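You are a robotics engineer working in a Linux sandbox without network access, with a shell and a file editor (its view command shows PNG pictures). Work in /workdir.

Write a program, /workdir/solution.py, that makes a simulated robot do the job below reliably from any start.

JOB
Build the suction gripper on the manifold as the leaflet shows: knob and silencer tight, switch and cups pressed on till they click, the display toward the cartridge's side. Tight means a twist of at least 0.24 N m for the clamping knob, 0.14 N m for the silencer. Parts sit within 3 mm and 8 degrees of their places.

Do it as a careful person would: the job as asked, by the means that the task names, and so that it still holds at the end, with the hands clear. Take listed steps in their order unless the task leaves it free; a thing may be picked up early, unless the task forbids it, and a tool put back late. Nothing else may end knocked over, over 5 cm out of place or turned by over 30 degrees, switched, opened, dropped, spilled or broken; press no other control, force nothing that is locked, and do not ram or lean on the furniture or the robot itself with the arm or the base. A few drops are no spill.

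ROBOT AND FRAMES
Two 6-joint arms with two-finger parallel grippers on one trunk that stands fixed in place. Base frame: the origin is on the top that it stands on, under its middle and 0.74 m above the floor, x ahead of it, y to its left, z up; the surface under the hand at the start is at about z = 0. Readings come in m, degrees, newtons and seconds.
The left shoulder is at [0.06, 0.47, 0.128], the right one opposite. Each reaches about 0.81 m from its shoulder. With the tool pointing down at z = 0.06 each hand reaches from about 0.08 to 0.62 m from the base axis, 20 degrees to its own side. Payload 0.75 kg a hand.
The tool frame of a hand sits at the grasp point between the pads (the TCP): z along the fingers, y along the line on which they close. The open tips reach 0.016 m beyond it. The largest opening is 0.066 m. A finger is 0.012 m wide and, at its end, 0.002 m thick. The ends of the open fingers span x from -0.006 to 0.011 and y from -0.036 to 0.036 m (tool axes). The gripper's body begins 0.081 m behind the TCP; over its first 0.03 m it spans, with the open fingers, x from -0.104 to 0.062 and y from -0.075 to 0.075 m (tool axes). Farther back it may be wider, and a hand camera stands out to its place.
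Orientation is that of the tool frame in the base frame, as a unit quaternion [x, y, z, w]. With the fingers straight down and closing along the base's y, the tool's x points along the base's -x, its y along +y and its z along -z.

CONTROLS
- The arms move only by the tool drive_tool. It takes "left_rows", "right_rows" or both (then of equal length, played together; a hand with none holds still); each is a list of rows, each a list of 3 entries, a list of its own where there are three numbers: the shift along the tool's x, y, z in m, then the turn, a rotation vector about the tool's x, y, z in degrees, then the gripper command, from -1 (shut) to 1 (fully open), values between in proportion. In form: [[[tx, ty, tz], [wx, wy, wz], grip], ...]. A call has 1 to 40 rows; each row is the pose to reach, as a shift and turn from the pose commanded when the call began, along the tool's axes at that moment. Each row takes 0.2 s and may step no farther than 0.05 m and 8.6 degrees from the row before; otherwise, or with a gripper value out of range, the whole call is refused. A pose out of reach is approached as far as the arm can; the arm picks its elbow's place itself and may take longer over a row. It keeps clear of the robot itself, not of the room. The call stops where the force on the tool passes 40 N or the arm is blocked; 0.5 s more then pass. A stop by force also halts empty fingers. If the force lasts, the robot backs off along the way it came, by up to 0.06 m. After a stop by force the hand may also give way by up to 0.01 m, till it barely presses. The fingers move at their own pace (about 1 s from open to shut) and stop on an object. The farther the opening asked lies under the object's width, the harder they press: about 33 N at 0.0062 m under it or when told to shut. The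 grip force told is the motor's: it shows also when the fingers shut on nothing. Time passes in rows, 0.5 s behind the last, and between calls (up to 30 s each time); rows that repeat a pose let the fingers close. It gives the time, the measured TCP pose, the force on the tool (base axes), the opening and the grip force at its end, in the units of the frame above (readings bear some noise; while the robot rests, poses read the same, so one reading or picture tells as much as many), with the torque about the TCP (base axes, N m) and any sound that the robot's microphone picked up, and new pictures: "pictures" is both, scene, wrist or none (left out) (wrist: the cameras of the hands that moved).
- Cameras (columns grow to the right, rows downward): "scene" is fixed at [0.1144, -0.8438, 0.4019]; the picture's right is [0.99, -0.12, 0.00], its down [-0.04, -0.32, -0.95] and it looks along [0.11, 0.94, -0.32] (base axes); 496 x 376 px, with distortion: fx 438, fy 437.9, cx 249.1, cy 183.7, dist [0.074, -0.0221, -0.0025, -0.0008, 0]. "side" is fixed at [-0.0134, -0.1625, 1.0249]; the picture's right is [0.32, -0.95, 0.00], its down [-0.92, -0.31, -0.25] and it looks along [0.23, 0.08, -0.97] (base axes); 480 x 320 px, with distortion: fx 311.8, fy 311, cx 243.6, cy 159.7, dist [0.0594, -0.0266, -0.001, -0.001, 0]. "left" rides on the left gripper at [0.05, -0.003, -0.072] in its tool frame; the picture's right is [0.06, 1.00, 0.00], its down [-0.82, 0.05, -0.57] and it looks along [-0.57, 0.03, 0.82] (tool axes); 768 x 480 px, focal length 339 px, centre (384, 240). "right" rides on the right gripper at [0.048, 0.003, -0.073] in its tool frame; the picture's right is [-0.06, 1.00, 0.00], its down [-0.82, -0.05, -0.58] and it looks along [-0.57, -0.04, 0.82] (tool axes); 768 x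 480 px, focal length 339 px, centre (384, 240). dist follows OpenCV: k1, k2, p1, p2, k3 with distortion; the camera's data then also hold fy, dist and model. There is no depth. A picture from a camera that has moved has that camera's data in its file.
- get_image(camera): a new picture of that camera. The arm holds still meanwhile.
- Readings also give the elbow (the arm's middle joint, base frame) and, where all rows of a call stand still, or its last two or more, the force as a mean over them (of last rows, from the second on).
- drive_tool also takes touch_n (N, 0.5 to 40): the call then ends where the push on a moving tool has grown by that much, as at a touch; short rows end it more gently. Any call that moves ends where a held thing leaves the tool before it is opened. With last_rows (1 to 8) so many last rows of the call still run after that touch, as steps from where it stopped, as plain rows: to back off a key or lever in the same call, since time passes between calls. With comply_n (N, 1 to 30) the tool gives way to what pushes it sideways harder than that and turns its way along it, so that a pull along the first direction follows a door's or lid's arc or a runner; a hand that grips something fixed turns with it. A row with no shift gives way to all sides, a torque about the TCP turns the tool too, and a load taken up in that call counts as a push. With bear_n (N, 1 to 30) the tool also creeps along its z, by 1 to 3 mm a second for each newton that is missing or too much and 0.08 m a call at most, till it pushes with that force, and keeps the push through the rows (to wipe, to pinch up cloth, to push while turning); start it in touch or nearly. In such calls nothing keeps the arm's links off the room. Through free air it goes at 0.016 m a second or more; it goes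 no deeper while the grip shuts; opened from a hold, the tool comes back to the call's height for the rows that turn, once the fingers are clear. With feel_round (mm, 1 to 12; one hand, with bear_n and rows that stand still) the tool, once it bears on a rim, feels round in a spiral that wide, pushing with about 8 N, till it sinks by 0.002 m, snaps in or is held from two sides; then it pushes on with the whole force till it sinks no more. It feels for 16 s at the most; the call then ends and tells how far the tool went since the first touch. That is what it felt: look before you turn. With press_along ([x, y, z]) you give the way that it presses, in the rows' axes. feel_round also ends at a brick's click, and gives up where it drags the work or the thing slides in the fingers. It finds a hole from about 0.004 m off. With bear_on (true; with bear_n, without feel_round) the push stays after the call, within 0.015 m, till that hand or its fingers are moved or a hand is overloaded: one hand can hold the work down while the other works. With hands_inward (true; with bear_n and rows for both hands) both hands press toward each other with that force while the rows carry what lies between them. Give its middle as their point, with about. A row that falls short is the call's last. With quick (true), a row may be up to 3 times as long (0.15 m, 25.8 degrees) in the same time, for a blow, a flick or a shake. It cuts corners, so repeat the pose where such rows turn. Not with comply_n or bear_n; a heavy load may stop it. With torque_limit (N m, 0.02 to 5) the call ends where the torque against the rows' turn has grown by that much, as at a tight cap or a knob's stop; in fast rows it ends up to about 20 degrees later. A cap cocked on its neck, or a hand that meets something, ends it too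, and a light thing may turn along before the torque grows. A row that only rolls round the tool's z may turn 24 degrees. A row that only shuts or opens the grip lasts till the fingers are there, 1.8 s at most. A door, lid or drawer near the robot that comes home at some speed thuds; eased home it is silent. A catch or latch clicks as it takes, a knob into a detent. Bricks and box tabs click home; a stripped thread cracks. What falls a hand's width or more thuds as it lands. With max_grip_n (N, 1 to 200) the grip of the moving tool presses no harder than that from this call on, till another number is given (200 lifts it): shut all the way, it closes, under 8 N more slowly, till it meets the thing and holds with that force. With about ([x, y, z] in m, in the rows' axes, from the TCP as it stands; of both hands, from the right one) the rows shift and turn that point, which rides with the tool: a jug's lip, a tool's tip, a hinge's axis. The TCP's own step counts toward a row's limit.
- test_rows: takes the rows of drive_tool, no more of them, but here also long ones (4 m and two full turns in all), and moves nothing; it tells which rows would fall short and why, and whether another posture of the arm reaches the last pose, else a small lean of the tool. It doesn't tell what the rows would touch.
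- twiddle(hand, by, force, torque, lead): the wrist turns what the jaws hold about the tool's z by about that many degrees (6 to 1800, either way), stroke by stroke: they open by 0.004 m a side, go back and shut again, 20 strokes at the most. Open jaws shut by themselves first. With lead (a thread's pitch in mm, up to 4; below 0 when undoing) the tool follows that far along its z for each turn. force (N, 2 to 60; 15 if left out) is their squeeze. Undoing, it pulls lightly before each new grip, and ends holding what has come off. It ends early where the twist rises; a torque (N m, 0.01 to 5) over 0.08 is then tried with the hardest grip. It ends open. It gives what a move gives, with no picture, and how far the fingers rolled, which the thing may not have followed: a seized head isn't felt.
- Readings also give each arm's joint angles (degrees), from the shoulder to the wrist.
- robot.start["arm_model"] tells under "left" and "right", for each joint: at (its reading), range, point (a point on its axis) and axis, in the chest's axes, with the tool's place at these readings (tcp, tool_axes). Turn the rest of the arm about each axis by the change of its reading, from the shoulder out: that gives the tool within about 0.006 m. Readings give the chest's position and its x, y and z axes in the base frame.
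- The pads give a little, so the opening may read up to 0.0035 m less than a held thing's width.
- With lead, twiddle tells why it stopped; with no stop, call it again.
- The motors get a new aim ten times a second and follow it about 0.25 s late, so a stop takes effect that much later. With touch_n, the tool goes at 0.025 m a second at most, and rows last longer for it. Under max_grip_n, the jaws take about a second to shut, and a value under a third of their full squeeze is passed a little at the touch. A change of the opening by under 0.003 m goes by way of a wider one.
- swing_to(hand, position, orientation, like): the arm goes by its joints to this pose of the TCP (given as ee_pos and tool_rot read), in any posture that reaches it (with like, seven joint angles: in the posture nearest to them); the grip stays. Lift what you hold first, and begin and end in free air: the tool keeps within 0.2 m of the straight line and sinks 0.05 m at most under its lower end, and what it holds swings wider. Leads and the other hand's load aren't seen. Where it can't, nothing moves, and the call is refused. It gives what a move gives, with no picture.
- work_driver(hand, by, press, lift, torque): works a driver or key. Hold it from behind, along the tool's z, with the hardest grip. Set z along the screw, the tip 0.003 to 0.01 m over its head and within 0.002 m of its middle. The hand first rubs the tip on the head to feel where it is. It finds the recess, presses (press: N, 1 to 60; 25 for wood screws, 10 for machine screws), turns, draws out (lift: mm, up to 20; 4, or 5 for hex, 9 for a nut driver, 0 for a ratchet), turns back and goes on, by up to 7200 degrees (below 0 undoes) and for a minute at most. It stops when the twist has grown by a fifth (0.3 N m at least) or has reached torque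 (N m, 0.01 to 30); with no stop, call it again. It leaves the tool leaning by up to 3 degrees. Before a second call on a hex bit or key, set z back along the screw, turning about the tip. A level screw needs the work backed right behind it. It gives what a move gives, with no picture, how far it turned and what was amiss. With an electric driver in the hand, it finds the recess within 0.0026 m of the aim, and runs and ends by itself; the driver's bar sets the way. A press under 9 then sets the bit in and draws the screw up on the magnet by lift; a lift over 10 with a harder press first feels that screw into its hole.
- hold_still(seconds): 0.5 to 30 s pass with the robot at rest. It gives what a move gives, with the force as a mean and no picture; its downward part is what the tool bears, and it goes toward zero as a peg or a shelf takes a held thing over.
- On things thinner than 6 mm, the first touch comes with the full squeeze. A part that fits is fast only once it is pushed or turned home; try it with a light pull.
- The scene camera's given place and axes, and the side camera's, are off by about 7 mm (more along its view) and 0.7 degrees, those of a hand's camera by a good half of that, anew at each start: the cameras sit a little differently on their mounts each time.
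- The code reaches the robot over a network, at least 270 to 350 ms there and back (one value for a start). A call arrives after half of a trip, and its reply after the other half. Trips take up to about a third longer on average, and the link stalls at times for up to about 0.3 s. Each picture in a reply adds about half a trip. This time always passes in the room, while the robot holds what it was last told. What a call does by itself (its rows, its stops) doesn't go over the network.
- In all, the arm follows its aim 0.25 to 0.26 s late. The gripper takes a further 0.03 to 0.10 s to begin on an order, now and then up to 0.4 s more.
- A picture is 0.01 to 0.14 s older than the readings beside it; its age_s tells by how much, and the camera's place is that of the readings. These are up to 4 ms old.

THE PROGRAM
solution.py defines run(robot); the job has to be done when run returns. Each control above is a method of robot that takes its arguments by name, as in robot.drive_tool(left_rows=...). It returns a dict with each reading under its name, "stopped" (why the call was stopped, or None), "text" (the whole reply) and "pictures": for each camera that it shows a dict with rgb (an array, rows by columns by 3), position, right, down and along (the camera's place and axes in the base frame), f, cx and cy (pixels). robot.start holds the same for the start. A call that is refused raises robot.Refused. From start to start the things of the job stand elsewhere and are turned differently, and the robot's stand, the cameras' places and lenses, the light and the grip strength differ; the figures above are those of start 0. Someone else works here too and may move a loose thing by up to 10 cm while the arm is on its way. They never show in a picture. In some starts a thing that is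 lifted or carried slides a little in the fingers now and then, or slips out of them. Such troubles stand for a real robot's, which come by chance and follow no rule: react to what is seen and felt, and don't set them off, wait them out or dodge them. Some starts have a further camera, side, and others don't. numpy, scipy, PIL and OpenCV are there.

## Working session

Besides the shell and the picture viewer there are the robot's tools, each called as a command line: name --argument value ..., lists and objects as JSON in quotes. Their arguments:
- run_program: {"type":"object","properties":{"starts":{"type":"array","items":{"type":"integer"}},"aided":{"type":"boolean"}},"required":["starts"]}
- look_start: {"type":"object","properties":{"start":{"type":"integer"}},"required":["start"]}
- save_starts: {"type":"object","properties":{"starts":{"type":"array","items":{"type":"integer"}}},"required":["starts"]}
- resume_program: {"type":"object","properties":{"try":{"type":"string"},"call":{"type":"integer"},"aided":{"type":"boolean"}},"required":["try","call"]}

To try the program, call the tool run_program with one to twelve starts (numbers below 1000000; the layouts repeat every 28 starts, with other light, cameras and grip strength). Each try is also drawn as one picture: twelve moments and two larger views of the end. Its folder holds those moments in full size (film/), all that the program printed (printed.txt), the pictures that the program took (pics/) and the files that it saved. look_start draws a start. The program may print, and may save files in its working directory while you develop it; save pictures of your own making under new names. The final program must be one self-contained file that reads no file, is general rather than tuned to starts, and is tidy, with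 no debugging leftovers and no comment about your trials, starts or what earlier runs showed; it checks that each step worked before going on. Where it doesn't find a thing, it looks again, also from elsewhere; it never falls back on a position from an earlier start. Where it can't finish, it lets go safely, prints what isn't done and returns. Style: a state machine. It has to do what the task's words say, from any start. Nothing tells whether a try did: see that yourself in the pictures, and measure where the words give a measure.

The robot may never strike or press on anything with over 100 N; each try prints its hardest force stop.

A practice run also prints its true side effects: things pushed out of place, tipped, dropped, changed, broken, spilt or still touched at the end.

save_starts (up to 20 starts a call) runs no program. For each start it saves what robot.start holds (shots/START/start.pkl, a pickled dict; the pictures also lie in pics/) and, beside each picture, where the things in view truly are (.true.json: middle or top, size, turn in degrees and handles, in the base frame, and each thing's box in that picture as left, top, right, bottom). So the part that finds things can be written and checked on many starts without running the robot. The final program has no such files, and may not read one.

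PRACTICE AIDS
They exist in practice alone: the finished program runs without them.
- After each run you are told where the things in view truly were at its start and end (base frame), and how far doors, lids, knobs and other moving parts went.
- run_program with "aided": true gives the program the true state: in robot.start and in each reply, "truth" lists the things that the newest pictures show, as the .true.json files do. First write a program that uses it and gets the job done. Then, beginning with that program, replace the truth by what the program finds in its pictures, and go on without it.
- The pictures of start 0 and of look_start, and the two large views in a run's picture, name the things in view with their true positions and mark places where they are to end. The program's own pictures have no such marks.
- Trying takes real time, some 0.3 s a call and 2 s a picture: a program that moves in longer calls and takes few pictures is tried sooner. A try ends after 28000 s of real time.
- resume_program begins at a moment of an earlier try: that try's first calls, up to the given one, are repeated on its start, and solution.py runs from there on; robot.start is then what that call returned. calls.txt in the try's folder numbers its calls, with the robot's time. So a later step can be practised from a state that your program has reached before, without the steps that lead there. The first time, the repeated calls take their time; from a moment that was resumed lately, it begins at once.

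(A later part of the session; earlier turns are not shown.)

```bash
cd /workdir && sed -n 1,470p solution.py
```

```text
"""Builds the suction gripper on its manifold, in the order of the leaflet.

The hand cameras survey the table. Pictures of the manifold and of the fingers calibrate
both arms. A state machine then takes each part through: look, plan, pick, carry, mount,
check. Lengths are in mm, angles in degrees, and poses are 4 x 4 matrices.
"""
import functools
import itertools
import re

import cv2
import numpy as np
from scipy.spatial import ConvexHull
from scipy.spatial.transform import Rotation


# ---------------------------------------------------------------- geometry

X_AXIS, Y_AXIS, Z_AXIS = np.eye(3)


def shift(x=0.0, y=0.0, z=0.0):
    pose = np.eye(4)
    pose[:3, 3] = x, y, z
    return pose


def turn(x=0.0, y=0.0, z=0.0):
    """The rotation by a rotation vector."""
    pose = np.eye(4)
    pose[:3, :3] = cv2.Rodrigues(np.radians([x, y, z]))[0]
    return pose


def from_twist(twist):
    return shift(*twist[:3]) @ turn(*twist[3:])


def to_twist(pose):
    return np.r_[pose[:3, 3], Rotation.from_matrix(pose[:3, :3]).as_rotvec(degrees=True)]


def turned_about(pose, point, rotation):
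    """The pose after a rotation, given in base axes, about a point."""
    return shift(*point) @ turn(*rotation) @ shift(*-np.asarray(point)) @ pose


def inverse(pose):
    return np.linalg.inv(pose)


def apply(pose, points):
    return np.asarray(points, float) @ pose[:3, :3].T + pose[:3, 3]


def apply_each(poses, points):
    return points @ poses[:, :3, :3].transpose(0, 2, 1) + poses[:, None, :3, 3]


def length(vectors):
    return np.linalg.norm(vectors, axis=-1)


def unit(vectors):
    return vectors / (length(vectors)[..., None] + 1e-12)


def bearing(vector):
    return np.degrees(np.arctan2(vector[..., 1], vector[..., 0]))


def heading(angle):
    angle = np.radians(angle)
    return np.stack([np.cos(angle), np.sin(angle), 0 * angle], -1)


def wrap(angle, period=360.0):
    return (angle + period / 2) % period - period / 2


def rotation_between(a, b):
    """The shortest rotation vector that takes direction a to direction b."""
    axis = np.cross(a, b)
    return unit(axis) * np.degrees(np.arctan2(length(axis), np.dot(a, b)))


def angle_between(a, b):
    return np.degrees(np.arctan2(length(np.cross(a, b)), np.sum(a * b, -1)))


def tool_pose(point, yaw, pitch=0.0):
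    """Fingers down at a point, the camera facing along yaw, the tips swung ahead by pitch."""
    return shift(*point) @ turn(z=yaw) @ turn(y=180 - pitch)


# ---------------------------------------------------------------- shapes

GREEN, BLUE, WHITE, YELLOW, DARK, GREY, WOOD, HIDDEN = range(8)


class Piece:
    """A convex piece of a shape, in one colour."""

    def __init__(self, corners, colour=GREY):
        self.corners = np.array(corners, float)
        self.colour = colour
        self.planes = np.unique(ConvexHull(self.corners).equations.round(5), axis=0)
        self.middle = (self.corners.min(0) + self.corners.max(0)) / 2

    def hides(self, eye, points, margin):
        """Which of the points the piece, grown by the margin, hides from the eye."""
        at_eye = self.planes[:, :3] @ eye + self.planes[:, 3] - margin
        rate = (points - eye) @ self.planes[:, :3].T + 1e-9
        cut = -at_eye / rate
        enters = np.where(rate < 0, cut, 0.0).max(1)
        leaves = np.where(rate > 0, cut, 1.0).min(1)
        return np.maximum(enters, 0.0) < np.minimum(leaves, 1.0)


def box(x, y, z, colour=GREY, pose=np.eye(4)):
    return Piece(apply(pose, list(itertools.product(x, y, z))), colour)


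def cone(z0, z1, r0, r1, colour=GREY, pose=np.eye(4)):
    ring = heading(np.arange(16) * 22.5)
    return Piece(apply(pose, np.r_[ring * r0 + Z_AXIS * z0, ring * r1 + Z_AXIS * z1]), colour)


def line_edges(a, b, step=3.0, sense=0):
    """Edge samples: rows of point, tangent and sense (1: brighter outside, -1: darker, 0: any)."""
    a, b = np.array(a, float), np.array(b, float)
    count = max(1, round(length(b - a) / step))
    share = (np.arange(count)[:, None] + 0.7) / (count + 0.4)
    return np.c_[a + (b - a) * share, np.tile(np.r_[unit(b - a), sense], (count, 1))]


def loop_edges(corners, step=3.0, sense=0):
    pairs = zip(corners, np.roll(corners, -1, 0))
    return np.concatenate([line_edges(a, b, step, sense) for a, b in pairs])


def rectangle_edges(x, y, z, step=3.0, sense=0):
    corners = [(x[0], y[0], z), (x[1], y[0], z), (x[1], y[1], z), (x[0], y[1], z)]
    return loop_edges(corners, step, sense)


def ring_edges(radius, z, step=2.0, sense=0):
    count = round(2 * np.pi * radius / step)
    angles = np.arange(count) * 360 / count
    return np.c_[heading(angles) * radius + Z_AXIS * z, heading(angles + 90), [sense] * count]


def moved_edges(pose, edges):
    return np.c_[apply(pose, edges[:, :3]), edges[:, 3:6] @ pose[:3, :3].T, edges[:, 6]]


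class Shape:
    """Convex pieces, the edges that show in pictures, and turned sections around z."""

    def __init__(self, pieces=(), edges=(), sections=()):
        self.sections = sections
        self.pieces = list(pieces) + [cone(*section) for section in sections]
        self.edges = np.concatenate([np.zeros((0, 7)), *edges])
        self.corners = np.concatenate([piece.corners for piece in self.pieces])
        self.middle = (self.corners.min(0) + self.corners.max(0)) / 2
        self.radius = length(self.corners - self.middle).max()
        self.colours = sorted({piece.colour for piece in self.pieces})

    def hides(self, eye, points, margin):
        return np.any([piece.hides(eye, points, margin) for piece in self.pieces], 0)

    def edges_from(self, eye):
        """The edges and the outlines of the turned sections that can be seen from the eye."""
        edges = [self.edges]
        for z0, z1, r0, r1, colour in self.sections:
            cosine = (r0 + (r1 - r0) * (eye[2] - z0) / (z1 - z0)) / (length(eye[:2]) + 1e-9)
            if abs(cosine) < 1 and colour != GREY:
                for sign in (1, -1):
                    out = heading(bearing(eye) + sign * np.degrees(np.arccos(cosine)))
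                    edges.append(line_edges(out * r0 + Z_AXIS * z0, out * r1 + Z_AXIS * z1, 2.5))
        edges = np.concatenate(edges)
        return edges[~self.hides(eye, edges[:, :3], -0.15)]


def manifold_shape():
    """Origin on the table under the stud; the cartridge's bore opens toward -x."""
    front = shift(x=-32) @ turn(z=-90) @ turn(x=90)
    pieces = [box((-32, 32), (-70, 70), (20, TOP), DARK), box((-50, 50), (-78, 78), (0, 9)),
              box((-10, 10), (-10, 10), (TOP, TOP + 7.7), pose=turn(z=45)),
              cone(TOP + 7.7, TOP + 19, 4.5, 4.5)]
    edges = [rectangle_edges((-32, 32), (-70, 70), TOP), ring_edges(4.5, TOP + 19, 3),
             moved_edges(turn(z=45), rectangle_edges((-10.15, 10.15), (-10.15, 10.15),
                                                     TOP + 7.7, sense=-1)),
             moved_edges(shift(y=PORT), ring_edges(5.65, TOP, sense=1)),
             moved_edges(shift(y=-PORT), ring_edges(6.65, TOP, sense=1))]
    for span in ((-66.3, -33.9), (33.9, 66.3)):
        edges.append(moved_edges(front, rectangle_edges(span, (TOP - 16.85, TOP - 7.05), 0, 3, -1)))
    return Shape(pieces, edges)


def cross_shape():
    pieces, edges = [], [rectangle_edges((-11.5, 11.5), (-11.5, 11.5), 12)]
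    for quarter in range(4):
        pose = turn(z=90 * quarter)
        pieces += [box((18, 79), (-10, 10), (0, 11.3), BLUE, pose),
                   box((11.5, 18), (-18, 18), (0, 11.3), BLUE, pose)]
        arm = [moved_edges(shift(x=HOLE), ring_edges(5.2, 11.2, sense=1))]
        for z in (0.1, 11.3):
            arm.append(line_edges((79, -7, z), (79, 7, z)))
            for sign in (1, -1):
                arm += [line_edges((20, 10 * sign, z), (76, 10 * sign, z), 4),
                        line_edges((18, 11 * sign, z), (18, 17 * sign, z))]
        edges.append(moved_edges(pose, np.concatenate(arm)))
    return Shape(pieces, edges)


def switch_shape():
    """The display faces -x."""
    x, y, z = (-13.6, 13.6), (-11.6, 11.6), (10.2, 43)
    edges = [rectangle_edges(x, y, level, 2.5) for level in z] + [ring_edges(5, 0.7)]
    edges += [line_edges((a, b, z[0]), (a, b, z[1]), 2.5) for a in x for b in y]
    return Shape([box(x, y, z, WHITE)], edges, [(0, z[0], 5, 5, YELLOW)])


def turned_shape(sections, rims):
    return Shape(edges=[ring_edges(*rim) for rim in rims], sections=sections)


def finger_shape(sign):
    """A finger in the tool frame, for an opening of zero."""
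    blade = [(8, 0, 16.2), (8, 1.8, 16.2), (-1.6, 0, 16), (-1.6, 1.8, 16), (19.5, 5.3, -38),
             (19, 26, -38), (-21, 5.3, -38), (-21, 24, -38)]
    root = itertools.product((-30, 26.5), (5.3, 28), (-39, -81))
    return Shape([Piece(np.array(list(corners)) * (1, sign, 1), DARK) for corners in (blade, root)])


TOP, PORT, HOLE, BORE = 58.0, 53.0, 68.0, 39.3
MANIFOLD = manifold_shape()
FINGERS = {sign: finger_shape(sign) for sign in (1, -1)}


# ---------------------------------------------------------------- parts


class Kind:
    """A kind of part. Its origin is the middle of the end that goes in first; z leads out.

    seats:  where such parts belong, in the manifold's frame
    depth:  how far a part travels from the first touch to its seat
    pinch:  the point that the fingers take between them
    sides:  from which headings the hand may take it, with the width there
    spins:  the turns about z that make no difference
    rests:  the tilts and rolls in which it can rest on the table, the usual one first
    lean:   the pitch of the hand against the part that suits best
    swing:  the largest such pitch
    insets: how far the fingertips may reach past the pinch
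    """

    def __init__(self, name, shape, seats, depth, pinch, sides, rests, spins=range(0, 360, 15),
                 lean=10.0, swing=180.0, insets=(8, 4, 1.5), force=0.0, torque=0.0, clicks=False):
        self.name, self.shape, self.seats, self.depth = name, shape, seats, depth
        self.force, self.torque, self.clicks = force, torque, clicks
        self.pinch = np.array(pinch, float)
        self.spins = np.array([turn(z=spin) for spin in spins])
        self.is_round = len(spins) > 4
        self.rests = [self.resting(*rest) for rest in rests]
        self.lies = np.array([turn(z=yaw) @ rest for rest in self.rests[:4]
                              for yaw in range(0, 360, 15)
                              if abs(rest[2, 2]) < 0.9 or yaw < min(180, 360 / len(spins))])
        grasps = [(yaw, pitch, inset, width) for yaw, width in sides.items()
                  for pitch in np.arange(-swing, swing + 1, 7.5) for inset in insets]
        middle = shift(x=0 if torque else -2, z=-16)
        self.grasps = np.array([tool_pose(pinch, yaw, pitch) @ middle @ shift(z=inset)
                                for yaw, pitch, inset, _ in grasps])
        yaws, self.pitches, insets, self.widths = np.array(grasps).T
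        self.grasp_costs = (8 - insets) / 8 + (insets < 4)
        self.mount_costs = ((self.pitches - lean) / 25) ** 2 + (yaws != 0) * 0.5
        if torque:
            self.mount_costs = np.select([self.pitches == 0, self.pitches == 7.5], [0, 8], np.inf)
        self.mount_costs[insets < 0] = np.inf

    def resting(self, tilt, roll=0.0):
        pose = turn(y=tilt) @ turn(z=roll) @ shift(*-self.shape.middle)
        return shift(z=-apply(pose, self.shape.corners)[:, 2].min()) @ pose


HOLES = [shift(*heading(angle) * HOLE + Z_AXIS * (TOP + 12)) for angle in (45, -45, 135, -135)]
CARTRIDGE = Kind(
    "cartridge",
    turned_shape([(0, 1.6, 6.2, 8.1, YELLOW), (1.6, 50, 8.1, 8.1, YELLOW),
                  (50, 74.4, 11, 11, DARK), (74.4, 76, 11, 9.5, DARK)],
                 [(6.2, 0), (11, 50), (9.5, 76)]),
    [shift(18, 0, BORE) @ turn(y=-90)], depth=50, pinch=(0, 0, 63), sides={0: 22},
    rests=[(86.6,), (180,)], lean=-65, force=12)
CROSS = Kind(
    "cross plate", cross_shape(), [shift(z=TOP) @ turn(z=45)], depth=8, pinch=(31, 0, 7.5),
    sides={0: 20}, rests=[(0,)], spins=range(0, 360, 90), lean=15, swing=30, insets=(8, 4))
KNOB = Kind(
    "knob",
    turned_shape([(0, 1.8, 14.1, 14.1, GREY), (1.8, 15, 10, 10, DARK), (15, 28, 17.6, 17.6, DARK)],
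                 [(14.1, 1.8), (17.6, 15), (17.2, 28), (5.3, 28)]),
    [shift(z=TOP + 12)], depth=7, pinch=(0, 0, 16), sides={0: 36},
    rests=[(0,), (85,), (180,)], torque=0.24)
SILENCER = Kind(
    "silencer",
    turned_shape([(0, 8, 5.6, 5.6, DARK), (8, 16, 12, 12, DARK), (16, 63.5, 12.5, 12.5, WHITE),
                  (63.5, 66, 12.5, 10, WHITE)],
                 [(5.6, 0.5), (12, 8), (12.5, 16), (12.5, 63.5), (10, 66)]),
    [shift(0, -PORT, TOP - 8)], depth=8, pinch=(0, 0, 46), sides={0: 25},
    rests=[(0,), (90,), (180,)], torque=0.14)
SWITCH = Kind(
    "switch", switch_shape(), [shift(0, PORT, TOP - 9)], depth=9, pinch=(0, 0, 27),
    sides={0: 24, 90: 28, 180: 24, 270: 28}, spins=[0],
    rests=[(0,), (90,), (90, 90), (180,), (90, 180), (90, 270)], insets=(8, 4, -4),
    force=22, clicks=True)
PLUNGER = Kind(
    "plunger",
    turned_shape([(0, 11.8, 5, 5, YELLOW), (11.8, 15.9, 8.5, 8.5, YELLOW),
                  (15.9, 36.3, 6.8, 6.8, GREY), (36.3, 40.6, 6.8, 6.8, YELLOW),
                  (40.6, 47.2, 4.1, 4.1, YELLOW), (47.2, 48.5, 4.1, 2.8, YELLOW)],
                 [(5, 0.7), (8.5, 11.8), (8.5, 15.9), (6.8, 36.3), (6.8, 40.6), (4.1, 47.2),
                  (2.8, 48.5)]),
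    [hole @ shift(z=-12) for hole in HOLES], depth=11, pinch=(0, 0, 33), sides={0: 14},
    rests=[(0,), (93,)], force=8)
CUP = Kind(
    "cup",
    turned_shape([(0, 10.4, 8.15, 8.15, GREEN), (10.4, 13, 8.15, 14.8, GREEN),
                  (13, 14.9, 14.8, 14.8, GREEN), (14.9, 19.3, 14.8, 10.4, GREEN),
                  (19.3, 25.3, 10.4, 17.1, GREEN)], [(8.15, 0), (14.8, 13), (17.1, 25.3)]),
    [hole @ shift(z=29) for hole in HOLES], depth=9, pinch=(0, 0, 19), sides={0: 33},
    rests=[(0,), (79,), (180,)], force=22, clicks=True)
KINDS = [CARTRIDGE, CROSS, KNOB, SILENCER, SWITCH, PLUNGER, CUP]


# ---------------------------------------------------------------- arm kinematics

MIRROR = {"left": -1.0, "right": 1.0}
UPPER_ARM, FOREARM, HAND, KINK = 305.9, 300.0, 199.7, 11.23
OPEN, CLEAR, STEADY_ELBOW = 66.0, 190.0, 33.0
JOINT_LOW = np.array([-170, -95, 24, -100, 12, -165])
JOINT_HIGH = np.array([170, 67, 165, 100, 121, 165])


class Kinematics:
    """An arm's chain, and the calibration that leads from its readings to where it truly is.

    The calibration holds six joint offsets, the give of four joints under gravity, and the
    twist of the camera on its mount.
    """

    EXPECTED = np.r_[np.zeros(6), 0.06, 0.06, 0.5, 0.35, np.zeros(6)]
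    SPREAD = np.r_[1, 1, 1, 3, 3, 3, 0.04, 0.08, 0.3, 0.2, 5, 4, 6, 0.35, 0.35, 0.35]

    def __init__(self, side, shoulder):
        self.sign, self.shoulder = MIRROR[side], shoulder
        self.calibration = self.EXPECTED.copy()

    def chain(self, joints):
        """A point on each joint's axis, the axes, and the tool's pose."""
        sign = self.sign
        waist = turn(z=sign * joints[0])
        fore = waist @ turn(y=joints[1] + joints[2])
        rolled = fore @ turn(z=sign * joints[3])
        tool = rolled @ turn(y=joints[4]) @ turn(z=sign * joints[5])
        elbow = self.shoulder + (waist @ turn(y=joints[1] + KINK))[:3, 2] * UPPER_ARM
        wrist = elbow + fore[:3, 2] * FOREARM
        tool[:3, 3] = wrist + tool[:3, 2] * HAND
        axes = [sign * Z_AXIS, waist[:3, 1], waist[:3, 1], sign * fore[:3, 2], rolled[:3, 1],
                sign * tool[:3, 2]]
        return np.array([self.shoulder] * 2 + [elbow] + [wrist] * 3), np.array(axes), tool

    def forward(self, joints):
        return self.chain(joints)[2]

    def levers(self, joints, point):
        """How far a point of the tool moves for a degree of each joint."""
        points, axes, tool = self.chain(joints)
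        return np.radians(np.cross(axes, apply(tool, point) - points))

    def solve(self, poses):
        """Joint angles for one pose or a stack of them; beyond reach the arm is straight."""
        wrist = poses[..., :3, 3] - poses[..., :3, 2] * HAND - self.shoulder
        span = length(wrist)
        cosine = (span ** 2 - UPPER_ARM ** 2 - FOREARM ** 2) / (2 * UPPER_ARM * FOREARM)
        bend = np.arccos(np.clip(cosine, -1, 1))
        upper = np.arccos(wrist[..., 2] / span) - np.arctan2(
            FOREARM * np.sin(bend), UPPER_ARM + FOREARM * np.cos(bend))
        azimuth, slope = bearing(wrist), (upper + bend)[..., None]
        along = heading(azimuth) * np.sin(slope) + Z_AXIS * np.cos(slope)
        across = heading(azimuth + 90)
        local = np.stack([np.cross(across, along), across, along], -2) @ poses[..., :3, :3]
        return np.stack([
            self.sign * azimuth, np.degrees(upper) - KINK, np.degrees(bend) + KINK,
            self.sign * bearing(local[..., 2]),
            np.degrees(np.arccos(np.clip(local[..., 2, 2], -1, 1))),
            self.sign * np.degrees(np.arctan2(local[..., 2, 1], -local[..., 2, 0]))], -1)

    def gravity(self, joints):
        """The torque of the links' weight about each joint, in N m."""
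        points, axes, tool = self.chain(joints)
        shoulder, elbow, wrist = points[1:4]
        links = [(0.79, 0.32 * shoulder + 0.68 * elbow, 2), (0.73, 0.37 * elbow + 0.63 * wrist, 3),
                 (0.72, wrist + tool[:3, 2] * 100 - tool[:3, 0] * 7, 6)]
        torque = np.zeros(6)
        for mass, centre, count in links:
            lever = (centre - points[:count]) * mass * 0.00981
            torque[:count] += lever[:, 0] * axes[:count, 1] - lever[:, 1] * axes[:count, 0]
        return torque

    def error(self, joints):
        """By how much the true joint angles exceed their readings."""
        return self.calibration[:6] + np.r_[0, self.calibration[6:10], 0] * self.gravity(joints)

    def correction(self, joints):
        """What takes a pose read on the hand to the true one."""
        return self.forward(joints + self.error(joints)) @ inverse(self.forward(joints))

    def readings_for(self, pose):
        joints = self.solve(pose)
        return joints - self.error(joints - self.calibration[:6])

    def margin(self, poses):
        """How far an arm is from its joints' limits, its shoulder and the trunk, in degrees."""
        joints = self.solve(poses) - self.calibration[:6] * (1, 1, 0, 1, 1, 1)
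        foot = self.shoulder[:2]
        wrist = poses[..., :2, 3] - poses[..., :2, 2] * HAND - foot
        by_trunk = foot + wrist * np.clip(-wrist @ foot / length(wrist) ** 2, 0, 1)[..., None]
        return np.minimum(np.minimum(joints - JOINT_LOW, JOINT_HIGH - joints).min(-1),
                          np.minimum(length(wrist) - 150, length(by_trunk) - 55) / 4)

    def within_reach(self, pose):
        """The pose, its tool leaned outward about the TCP as little as a steady arm needs."""
        axis = -heading(bearing(pose[:3, 3] - self.shoulder) + 90)
        leans = Rotation.from_rotvec(np.arange(0, 70, 0.25)[:, None] * axis, degrees=True)
        poses = np.tile(pose, (len(leans), 1, 1))
        poses[:, :3, :3] = leans.as_matrix() @ pose[:3, :3]
        joints = self.solve(poses)
        return poses[np.argmax((joints[:, 2] >= STEADY_ELBOW)
                               & (joints[:, 4] - self.calibration[4] <= JOINT_HIGH[4]))]

    def sweep(self, start, end):
        """Poses on an arc round the shoulder from start to end, with the roll kept in range."""
        ends = np.array([start, end])
        offsets = ends[:, :3, 3] - self.shoulder
        azimuths, radii = bearing(offsets), length(offsets[:, :2])
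        rolls = self.solve(ends)[:, 5]
        directions = np.array([turn(z=-a)[:3, :3] @ e[:3, 2] for a, e in zip(azimuths, ends)])
        count = int(max(length(offsets[1] - offsets[0]) / 20, abs(rolls[1] - rolls[0]) / 10,
                        angle_between(*directions) / 5)) + 1
        poses = []
        for share in np.arange(1, count) / count:
            mix = np.array([1 - share, share])
            offset = heading(mix @ azimuths) * (mix @ radii) + Z_AXIS * (mix @ offsets)
            pose = (shift(*(self.shoulder + offset)) @ turn(z=bearing(offset))
                    @ turn(*rotation_between(-Z_AXIS, mix @ directions)) @ turn(y=180))
            pose = self.within_reach(pose)
            poses.append(pose @ turn(z=self.sign * (mix @ rolls - self.solve(pose)[5])))
        return poses + [end]


# ---------------------------------------------------------------- pictures


def disc(radius):
    return cv2.getStructuringElement(cv2.MORPH_ELLIPSE, (2 * round(radius) + 1,) * 2)


def peaks(scores, least, spacing):
    """The cells of the local maxima, the highest first."""
    cells = np.argwhere((scores >= cv2.dilate(scores, disc(spacing))) & (scores > least))
```

```bash
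cd /workdir && sed -n 470,900p solution.py
```

```text
    cells = np.argwhere((scores >= cv2.dilate(scores, disc(spacing))) & (scores > least))
    return cells[np.argsort(-scores[tuple(cells.T)])]


def fill_hull(image, pixels, value):
    hull = cv2.convexHull(np.ascontiguousarray(np.clip(pixels, -9999, 9999) * 8, np.int32))
    return cv2.fillConvexPoly(image, hull, value, shift=3)


class View:
    """A picture from a hand's camera, placed by that arm's calibration."""

    def __init__(self, arm, picture):
        self.arm, self.rgb = arm, np.ascontiguousarray(picture["rgb"])
        self.joints, self.opening = arm.joints.copy(), arm.opening
        self.focal = picture["f"]
        self.centre = np.array([picture["cx"], picture["cy"]]) - 0.5
        axes = np.array([picture[key] for key in ("right", "down", "along")]).T
        self.read_camera = shift(*np.array(picture["position"]) * 1000)
        self.read_camera[:3, :3] = Rotation.from_matrix(axes).as_matrix()
        if arm.mount is None:
            arm.mount = inverse(arm.read_pose) @ self.read_camera
        self.smooth = cv2.GaussianBlur(self.rgb, (0, 0), 0.6)
        self.place()

    def place(self):
        """Works out the camera's and the fingers' poses from the present calibration."""
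        kinematics = self.arm.kinematics
        nominal = kinematics.correction(self.joints) @ self.read_camera
        self.camera = nominal @ from_twist(kinematics.calibration[10:])
        self.eye = self.camera[:3, 3]
        self.tool = nominal @ inverse(self.arm.mount)
        self.fingers = [(shape, self.tool @ shift(y=sign * self.opening / 2))
                        for sign, shape in FINGERS.items()]
        self.clear = self.outline(self.fingers, 5) == 0

    def colours(self):
        """Each pixel's colour class, judged by how it differs from the table's wood."""
        ratio = (cv2.GaussianBlur(self.smooth, (0, 0), 0.6) + np.float32(12)) / (self.arm.wood + 12)
        red, green, blue = cv2.split(np.log(ratio))
        cool, yellow = blue - red, 1.25 * green - blue > 0.16
        wood = (cool - 0.22 * green < 0.12) & (green > -1.3) & ~yellow & self.clear
        sums = cv2.resize(np.dstack([green * wood, wood]), (48, 30), interpolation=cv2.INTER_AREA)
        sums = cv2.GaussianBlur(sums, (0, 0), 3)
        light = green - cv2.resize(sums[..., 0] / (sums[..., 1] + 0.002), green.shape[::-1])
        rules = [(~self.clear, HIDDEN),
                 ((green > red + 0.2) & (green > blue) & (light > -1.8), GREEN), (wood, WOOD),
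                 (light < -1.2, DARK), (cool + 0.3 * green > 0.52, BLUE), (yellow, YELLOW),
                 (cool - 0.5 * light < 0.36, WHITE),
                 ((light < -0.55) & (light + 2.8 * cool < 0.65), DARK)]
        return np.select(*zip(*rules), GREY).astype(np.uint8)

    def outline(self, things, border=0):
        """A mask of the pixels that some shapes at their poses cover."""
        mask = np.zeros(self.rgb.shape[:2], np.uint8)
        for shape, pose in things:
            for piece in shape.pieces:
                fill_hull(mask, self.project(apply(pose, piece.corners)), 1)
        return cv2.dilate(mask, np.ones((2 * border + 1,) * 2, np.uint8))

    def project(self, points):
        local = (points - self.eye) @ self.camera[:3, :3]
        return local[..., :2] / np.maximum(local[..., 2:], 4.0) * self.focal + self.centre

    def in_frame(self, pixels, border=3):
        size = np.array(self.rgb.shape[1::-1])
        return np.all((pixels >= border) & (pixels < size - 1 - border), -1)

    def sees(self, points, others=(), margin=1.0):
        """Which points are in the picture and hidden neither by a finger nor by other things."""
        seen = self.in_frame(self.project(points))
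        for shape, pose in [*self.fingers, *others]:
            back = inverse(pose)
            seen &= ~shape.hides(apply(back, self.eye), apply(back, points), margin)
        return seen

    def sample(self, image, points, interpolation=cv2.INTER_LINEAR, outside=0):
        pixels = self.project(points).astype(np.float32)
        return cv2.remap(image, pixels, None, interpolation, borderValue=outside)

    def find_edges(self, edges, reach):
        """For each model edge the nearest strong step across it: pixel, normal and weight."""
        pixels = self.project(edges[:, :3])
        along = unit(self.project(edges[:, :3] + 0.1 * edges[:, 3:6]) - pixels)
        normals = np.c_[-along[:, 1], along[:, 0]]
        offsets = np.arange(-reach - 1, reach + 1.01, 0.5)
        line = pixels[:, None] + normals[:, None] * offsets[:, None]
        profile = np.mean([cv2.remap(self.smooth, (line + along[:, None] * side).astype(np.float32),
                                     None, cv2.INTER_LINEAR, borderMode=cv2.BORDER_REPLICATE)
                           for side in (-1.5, -0.5, 0.5, 1.5)], 0)
        step = profile[:, 2:] - profile[:, :-2]
        size = np.where(edges[:, 6:] * step.sum(2) < 0, 0, length(step))
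        before, here, after = size[:, :-2], size[:, 1:-1], size[:, 2:]
        nearness = np.exp(-0.5 * (offsets[2:-2] / reach) ** 2)
        score = np.where((here >= after) & (here > before), np.sqrt(here) * nearness, 0)
        best = np.arange(len(edges)), score.argmax(1)
        curve = np.minimum(before[best] - 2 * here[best] + after[best], -1e-6)
        found = offsets[2:-2][best[1]] + np.clip((before[best] - after[best]) / curve / 4, -1, 1)
        weights = np.clip((here[best] - 2.5) / 8, 0, 1) * (score[best] > 0)
        return pixels + normals * found[:, None], normals, weights


class Chart:
    """A view's colours, cast from the camera onto a square of a plane, in cells."""

    def __init__(self, view, plane, cell, points, border, others):
        self.plane, self.cell, self.eye = plane, cell, view.eye
        self.back = inverse(plane)
        self.half = int(min(abs(self.cast(points)).max(), 150) + 5 / cell)
        size = self.half + border
        rows, columns = np.mgrid[-size:size + 1, -size:size + 1] * cell
        ground = apply(plane, np.dstack([columns, rows, 0 * rows]))
        self.colours = view.sample(view.colours, ground, cv2.INTER_NEAREST, HIDDEN)
        covered = np.zeros((WOOD, *rows.shape), np.uint8)
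        for shape, pose in others:
            for piece in shape.pieces:
                fill_hull(covered[piece.colour], self.cast(apply(pose, piece.corners)) + size, 1)
        for mask, agreement in zip(covered, Match.AGREEMENT):
            self.colours[cv2.dilate(mask, disc(2.5 / cell)) * agreement[self.colours] > 0] = HIDDEN

    def cast(self, points):
        eye, points = apply(self.back, self.eye), apply(self.back, points)
        stretch = eye[2] / np.maximum(eye[2] - points[:, 2:], 10)
        return (eye + (points - eye) * stretch)[:, :2] / self.cell

    def draw(self, shape, pose):
        """The colours that a shape at a pose would show."""
        drawing = np.full((2 * self.half + 1,) * 2, HIDDEN, np.uint8)
        eye = apply(inverse(pose), self.eye)
        for piece in sorted(shape.pieces, key=lambda piece: -length(piece.middle - eye)):
            fill_hull(drawing, self.cast(apply(pose, piece.corners)) + self.half, piece.colour)
        return drawing


class Match:
    """Finds which of some poses, slid along a plane, best fits the colours in some views.

    Merit nears 1 for a shape that shows all over in its colours, which end at its outline.
    """

    # Rows: the colour of a piece. Columns: the colour class that is seen there.
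    AGREEMENT = np.float32([[10, -5, -7, -5, 0, -9, -10, -1], [-5, 10, -7, -5, -2, -4, -10, -1],
                            [-5, -5, 10, -5, -3, 3, -8, -1], [-5, -5, -3, 10, -5, -9, -6, -1],
                            [-5, -5, -5, -5, 10, 4, -10, -1], [-5, -5, 8, 0, 4, 4, -2, -1]]) / 10

    def __init__(self, views, shape, poses, reach, others=(), normal=Z_AXIS):
        plane = shift(*apply(poses[0], shape.middle)) @ turn(*rotation_between(Z_AXIS, normal))
        cell = max(shape.radius / 45, length(views[0].eye - plane[:3, 3]) / 300, reach / 14)
        border, slop = int(reach / cell), disc(2 / cell)
        points = np.concatenate([apply(pose, shape.corners) for pose in poses])
        charts = [Chart(view, plane, cell, points, border, others) for view in views]
        scores = np.array([self.scores(chart, shape, poses) for chart in charts])
        total = 0.3 * scores[0] + np.sum([[cv2.dilate(s, slop) for s in row] for row in scores], 0)
        index, row, column = np.unravel_index(total.argmax(), total.shape)
        self.pose = shift(*plane[:3, :2] @ (column - border, row - border) * cell) @ poses[index]
        near = np.zeros(total.shape[1:], np.uint8)
        near[row, column] = 1
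        worth, area = sum(
            self.rate(chart, shape, poses[index], np.where(cv2.dilate(near, slop), score, -np.inf))
            for chart, score in zip(charts, scores[:, index]))
        self.merit = worth / area

    def scores(self, chart, shape, poses):
        agreement = np.ascontiguousarray(self.AGREEMENT[shape.colours].T[chart.colours])
        drawings = [chart.draw(shape, pose)[..., None] == shape.colours for pose in poses]
        return [cv2.matchTemplate(agreement, np.float32(one), cv2.TM_CCORR) for one in drawings]

    def rate(self, chart, shape, pose, scores):
        """The best score less the colour that spills over the outline, and the area seen."""
        inside = np.uint8(chart.draw(shape, pose) != HIDDEN)
        row, column = np.unravel_index(scores.argmax(), scores.shape)
        colours = chart.colours[row:row + len(inside), column:column + len(inside)]
        outer, inner = (cv2.dilate(inside, disc(width / chart.cell)) for width in (5, 2))
        area = np.sum(inside * np.where(colours == HIDDEN, 0.15, 1))
        spill = self.AGREEMENT[shape.colours[0], colours[outer > inner]] > 0
        return np.array([scores.max() - max(spill.sum(), 0.8 * area * spill.mean()), area])


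class Fit:
    """Fits a shape's pose to the edges in some views.

    The pose may vary along and about the axes of a frame; spread tells by about how much.
    Quality is the share of the visible model edges that were found where they belong.
    """

    NOISE = 0.8

    def __init__(self, views, shape, pose, frame, spread, others=(), reaches=(6, 4, 3, 2.5)):
        self.pose, self.quality, self.count = pose, 0.0, 0
        self.twist, self.information = np.zeros(6), np.zeros((6, 6))
        self.frame, self.rest = frame, inverse(frame) @ pose
        self.stiffness = np.diag(1 / np.square(spread))
        for reach in reaches:
            matches = [self.match(view, shape, others, reach) for view in views]
            matches = [match for match in matches if match]
            self.count = sum(len(match[1]) for match in matches)
            if self.count < 8:
                self.quality = 0.0
                break
            for _ in range(3):
                self.improve(matches, max(0.7, reach / 3))

    def match(self, view, shape, others, reach):
        local = shape.edges_from(apply(inverse(self.pose), view.eye))
        edges = moved_edges(self.pose, local)
        seen = view.sees(edges[:, :3], others)
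        return seen.any() and (view, local[seen, :3], *view.find_edges(edges[seen], reach))

    def improve(self, matches, tolerance):
        rows, misses, weights = [], [], []
        pivot, axes = apply(self.frame, self.twist[:3]), self.frame[:3, :3]
        for view, local, found, normals, weight in matches:
            points = apply(self.pose, local)
            pixels = view.project(points)
            depth = (points - view.eye) @ view.camera[:3, 2:3]
            slope = np.c_[normals * view.focal, -np.sum(normals * (pixels - view.centre), 1)]
            slope = slope @ view.camera[:3, :3].T / depth
            rows.append(np.c_[slope @ axes, np.radians(np.cross(points - pivot, slope) @ axes)])
            misses.append(np.sum((pixels - found) * normals, 1))
            weights.append(weight)
        rows, misses, weights = map(np.concatenate, (rows, misses, weights))
        self.quality = float(np.mean(weights * (np.abs(misses) < 1)))
        weights = weights / (1 + (misses / tolerance) ** 2) ** 2 / self.NOISE ** 2
        self.information = rows.T @ (rows * weights[:, None])
        self.twist -= np.linalg.solve(self.information + self.stiffness,
                                      rows.T @ (weights * misses) + self.stiffness @ self.twist)
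        self.pose = self.frame @ from_twist(self.twist) @ self.rest

    def whitening(self, floor):
        """The matrix that scales a miss of the pose by how well the pictures fix it."""
        covariance = inverse(self.information + 1e-4 * np.eye(6)) + np.diag(np.square(floor))
        return np.linalg.cholesky(inverse(covariance)).T


def fit_fingers(view):
    """Fits the outline of both fingers, which tells where the camera sits on the hand."""
    lines = [((8, 0.1, 16.2), (-1.6, 0, 16), 1.2), ((-1.6, 0, 16), (-18, 4.5, -29.8), 2.5),
             ((14.95, 16.75, -18.3), (8, 1.85, 16.2), 2.0)]
    edges = []
    for sign, (*ends, step) in itertools.product((1, -1), lines):
        ends = (np.array(ends) + Y_AXIS * view.opening / 2) * (1, sign, 1)
        edges.append(line_edges(*ends[::sign], step, sense=1))
    view.fingers = []
    fit = Fit([view], Shape([box((0, 1), (0, 1), (90, 91))], edges), view.tool, view.tool,
              (4, 4, 4, 0.4, 0.4, 0.4), reaches=(30, 30, 20, 10, 5, 3, 2))
    view.place()
    return fit


def fit_held(view, kind, pose):
    """Fits a part in the fingers, in which it may have slid or tilted from the given pose."""
    frame = view.tool @ shift(*apply(inverse(view.tool) @ pose, kind.pinch))
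    normal, reaches = unit(view.eye - frame[:3, 3]), (8, 5, 3, 2)

    def matched(tilt, slide):
        guess = shift(z=-slide) @ frame @ turn(y=tilt) @ inverse(frame) @ pose
        return Match([view], kind.shape, [guess], 6, normal=normal).pose

    def rating(fit):
        change = to_twist(inverse(frame) @ fit.pose @ inverse(pose) @ frame)
        return fit.quality - length(change[:3]) / 80 - length(change[3:]) / 150

    best = max((Fit([view], kind.shape, start, frame, (1.5, 0.7, 1, 0.6, 0.6, 1.5), (), reaches)
                for start in (pose, matched(0, 0))), key=rating)
    if best.quality > 0.78:
        return best
    slid = max((Fit([view], kind.shape, matched(*way), frame, (2, 1, 2, 1, 2, 1.5), (), reaches)
                for way in itertools.product(range(-15, 16, 5), (0, 4, 8))), key=rating)
    return slid if rating(slid) > max(rating(best) + 0.03, 0.4) else best


def spot_manifold(view):
    """Looks for two black ports with the bright boss between them; gives a Fit or None."""
    cell = 2.0
    ground = (60, -400, TOP) + np.dstack([*np.mgrid[:290, :400] * cell, np.zeros((290, 400))])
    grey = np.log(view.sample(view.smooth, ground).mean(2, np.float32) + 25)
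    clear = view.sample(view.clear.astype(np.uint8), ground, cv2.INTER_NEAREST)
    grey = cv2.GaussianBlur(grey, (0, 0), 1.2)
    holes = cv2.morphologyEx(grey, cv2.MORPH_BLACKHAT, disc(5)) * clear
    brightest = cv2.dilate(cv2.blur(grey, (3, 3)), disc(4))
    plain = np.array(list(itertools.product((-58, -38, -24, 24, 38, 58), (-20, 20)))) / (2 * PORT)
    guesses = []
    for a, b in itertools.combinations(peaks(cv2.blur(holes, (3, 3)), 0.12, 4)[:200], 2):
        span, middle = b - a, (a + b) // 2
        scale = 2 * PORT / cell / np.hypot(*span)
        if 0.8 < scale < 1.25:
            cells = (middle + plain @ [span, (-span[1], span[0])]).astype(int)
            face = grey[tuple(np.clip(cells, 0, np.array(grey.shape) - 1).T)]
            level = np.median(face)
            contrast = min(level - max(grey[tuple(a)], grey[tuple(b)]),
                           brightest[tuple(middle)] - level)
            top = view.eye + (ground[tuple(middle)] - view.eye) * scale
            guesses.append((contrast / (np.median(np.abs(face - level)) + 0.05),
                            shift(*top - Z_AXIS * TOP) @ turn(z=wrap(bearing(span) - 90, 180))))
    fits = [fit_manifold(view, pose, reaches=(8, 8, 6, 4, 3, 2.5))
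            for _, pose in sorted(guesses, key=lambda guess: -guess[0])[:4]]
    fits = [fit for fit in fits if fit.quality > 0.62 and fit.count > 130 and fit.pose[2, 2] > 0.97]
    return max(fits, key=lambda fit: fit.quality, default=None)


def fit_manifold(view, pose, others=(), reaches=(10, 6, 4, 3, 2.5)):
    return Fit([view], MANIFOLD, pose, pose @ shift(z=TOP), (20, 20, 20, 5, 5, 5), others, reaches)


class Calibration:
    """Finds the manifold's place and both arms' calibrations from all sightings together."""

    def __init__(self, arms):
        self.arms, self.place = arms, None
        self.sightings, self.mounts = [], {}

    @property
    def manifold(self):
        return shift(*self.place[:2]) @ turn(z=self.place[2])

    def add_fingers(self, view, fit):
        seen = inverse(view.camera) @ fit.pose
        self.mounts[view.arm] = seen, fit.whitening((0.2, 0.1, 0.2, 0.1, 0.1, 0.1))

    def add_manifold(self, view, fit):
        if self.place is None:
            self.place = np.r_[fit.pose[:2, 3], bearing(fit.pose[:3, 0])]
        seen = inverse(view.camera) @ fit.pose @ shift(z=TOP)
        whitening = fit.whitening((0.3, 0.3, 0.3, 0.1, 0.1, 0.1))
        self.sightings.append((view.arm, view.joints, view.read_camera, seen, whitening))

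    def columns(self, arm):
        first = 3 + 16 * self.arms.index(arm)
        return slice(first, first + 16)

    def equations(self):
        """Yields, for each sighting, its scaled miss and how that changes with the unknowns."""
        def effect(frame, points, axes):
            moves = np.radians(np.cross(axes, frame[:3, 3] - points))
            return np.c_[moves @ frame[:3, :3], axes @ frame[:3, :3]].T

        def mount_effect(frame, camera):
            slides = np.r_[frame[:3, :3].T @ camera[:3, :3], np.zeros((3, 3))]
            return np.c_[slides, effect(frame, camera[:3, 3], camera[:3, :3].T)]

        for arm, (seen, whitening) in self.mounts.items():
            camera = arm.mount @ from_twist(arm.kinematics.calibration[10:])
            rows = np.zeros((6, 35))
            rows[:, self.columns(arm)][:, 10:] = mount_effect(np.eye(4), camera)
            yield whitening @ to_twist(camera @ seen), whitening @ rows
        for arm, joints, read_camera, seen, whitening in self.sightings:
            kinematics, top = arm.kinematics, self.manifold @ shift(z=TOP)
            camera = (kinematics.correction(joints) @ read_camera
                      @ from_twist(kinematics.calibration[10:]))
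            by_joint = effect(top, *kinematics.chain(joints + kinematics.error(joints))[:2])
            rows = np.zeros((6, 35))
            rows[:2, :2], rows[5, 2] = -top[:2, :2].T, -1
            rows[:, self.columns(arm)] = np.c_[
                by_joint, (by_joint * kinematics.gravity(joints))[:, 1:5],
                mount_effect(top, camera)]
            yield whitening @ to_twist(inverse(top) @ camera @ seen), whitening @ rows

    def solve(self):
        stiffness = np.r_[[1e-6] * 3, np.tile(Kinematics.SPREAD ** -2.0, 2)]
        for tolerance in (1000, 30, 8, 4, 4):
            offsets = [arm.kinematics.calibration - Kinematics.EXPECTED for arm in self.arms]
            normal, slope = np.diag(stiffness), stiffness * np.concatenate([np.zeros(3), *offsets])
            for miss, rows in self.equations():
                weight = 1 / (1 + (length(miss) / tolerance) ** 2)
                normal += weight * rows.T @ rows
                slope += weight * rows.T @ miss
            step = np.linalg.solve(normal, -slope)
            if self.place is not None:
                self.place += step[:3]
            for arm in self.arms:
                arm.kinematics.calibration += step[self.columns(arm)]


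# ---------------------------------------------------------------- arm motion


class Setback(Exception):
    """A step did not work out."""


class Arm:
    """Drives one arm. The true pose comes from the readings; commands allow for soft joints.

    A joint sags under its load and sticks within a band of friction. For each joint, pull
    tells where in that band its command lies, from -1 to 1.
    """

    SOFTNESS = np.array([0.14, 0.155, 0.12, 0.6, 0.55, 0.6])
    STICKING = np.array([0.15, 0.15, 0.1, 0.17, 0.24, 0.2])
    STEERING = ([4], [0], [2], [0, 4], [2, 4], [0, 2], [0, 2, 4], [1], [0, 1], [1, 4], [0, 1, 4],
                [0, 1, 2])

    def __init__(self, robot, side):
        self.robot, self.side = robot, side
        shoulder = np.add(robot.start["arm_model"][side]["point"][1], robot.start["chest position"])
        self.kinematics = Kinematics(side, np.round(shoulder * 1000))
        self.mount, self.wood, self.heard = None, None, ""
        self.read(robot.start)
        self.gap = self.opening
        self.guess_command()

    def read(self, reply):
        side = self.side
        self.heard += reply["text"]
        self.read_pose = shift(*np.array(reply[side + "_ee_pos"]) * 1000)
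        self.read_pose[:3, :3] = Rotation.from_quat(reply[side + "_tool_rot"]).as_matrix()
        self.opening = reply[side + "_opening"] * 1000
        self.twist = -np.dot(reply[side + "_wrist_torque"], self.read_pose[:3, 2])
        joints = np.delete(reply[side + "_joint angles"], 2)
        rows = self.kinematics.levers(joints, np.zeros(3))
        miss = self.read_pose[:3, 3] - self.kinematics.forward(joints)[:3, 3]
        self.joints = joints + np.linalg.solve(rows @ rows.T + 10 * np.eye(6), rows @ miss)
        self.pose = self.kinematics.correction(self.joints) @ self.read_pose

    def friction(self, joints):
        """Each joint's sag, and half the width of its band of friction."""
        load = self.kinematics.gravity(joints)
        return self.SOFTNESS * load, self.STICKING + 0.092 * abs(load)

    def drive(self, commands, **options):
        """Sends commands, given as joint angles, as the rows of one call."""
        rows, back = [], inverse(self.kinematics.forward(self.command))
        for command in commands:
            twist = to_twist(back @ self.kinematics.forward(command))
            rows.append([(twist[:3] / 1000).tolist(), twist[3:].tolist(),
                         float(np.clip(2 * self.gap / OPEN - 1, -1, 1))])
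        reply = self.robot.drive_tool(**{self.side + "_rows": rows}, **options)
        self.read(reply)
        moved = np.any(np.array(commands) != self.command)
        for command in commands:
```

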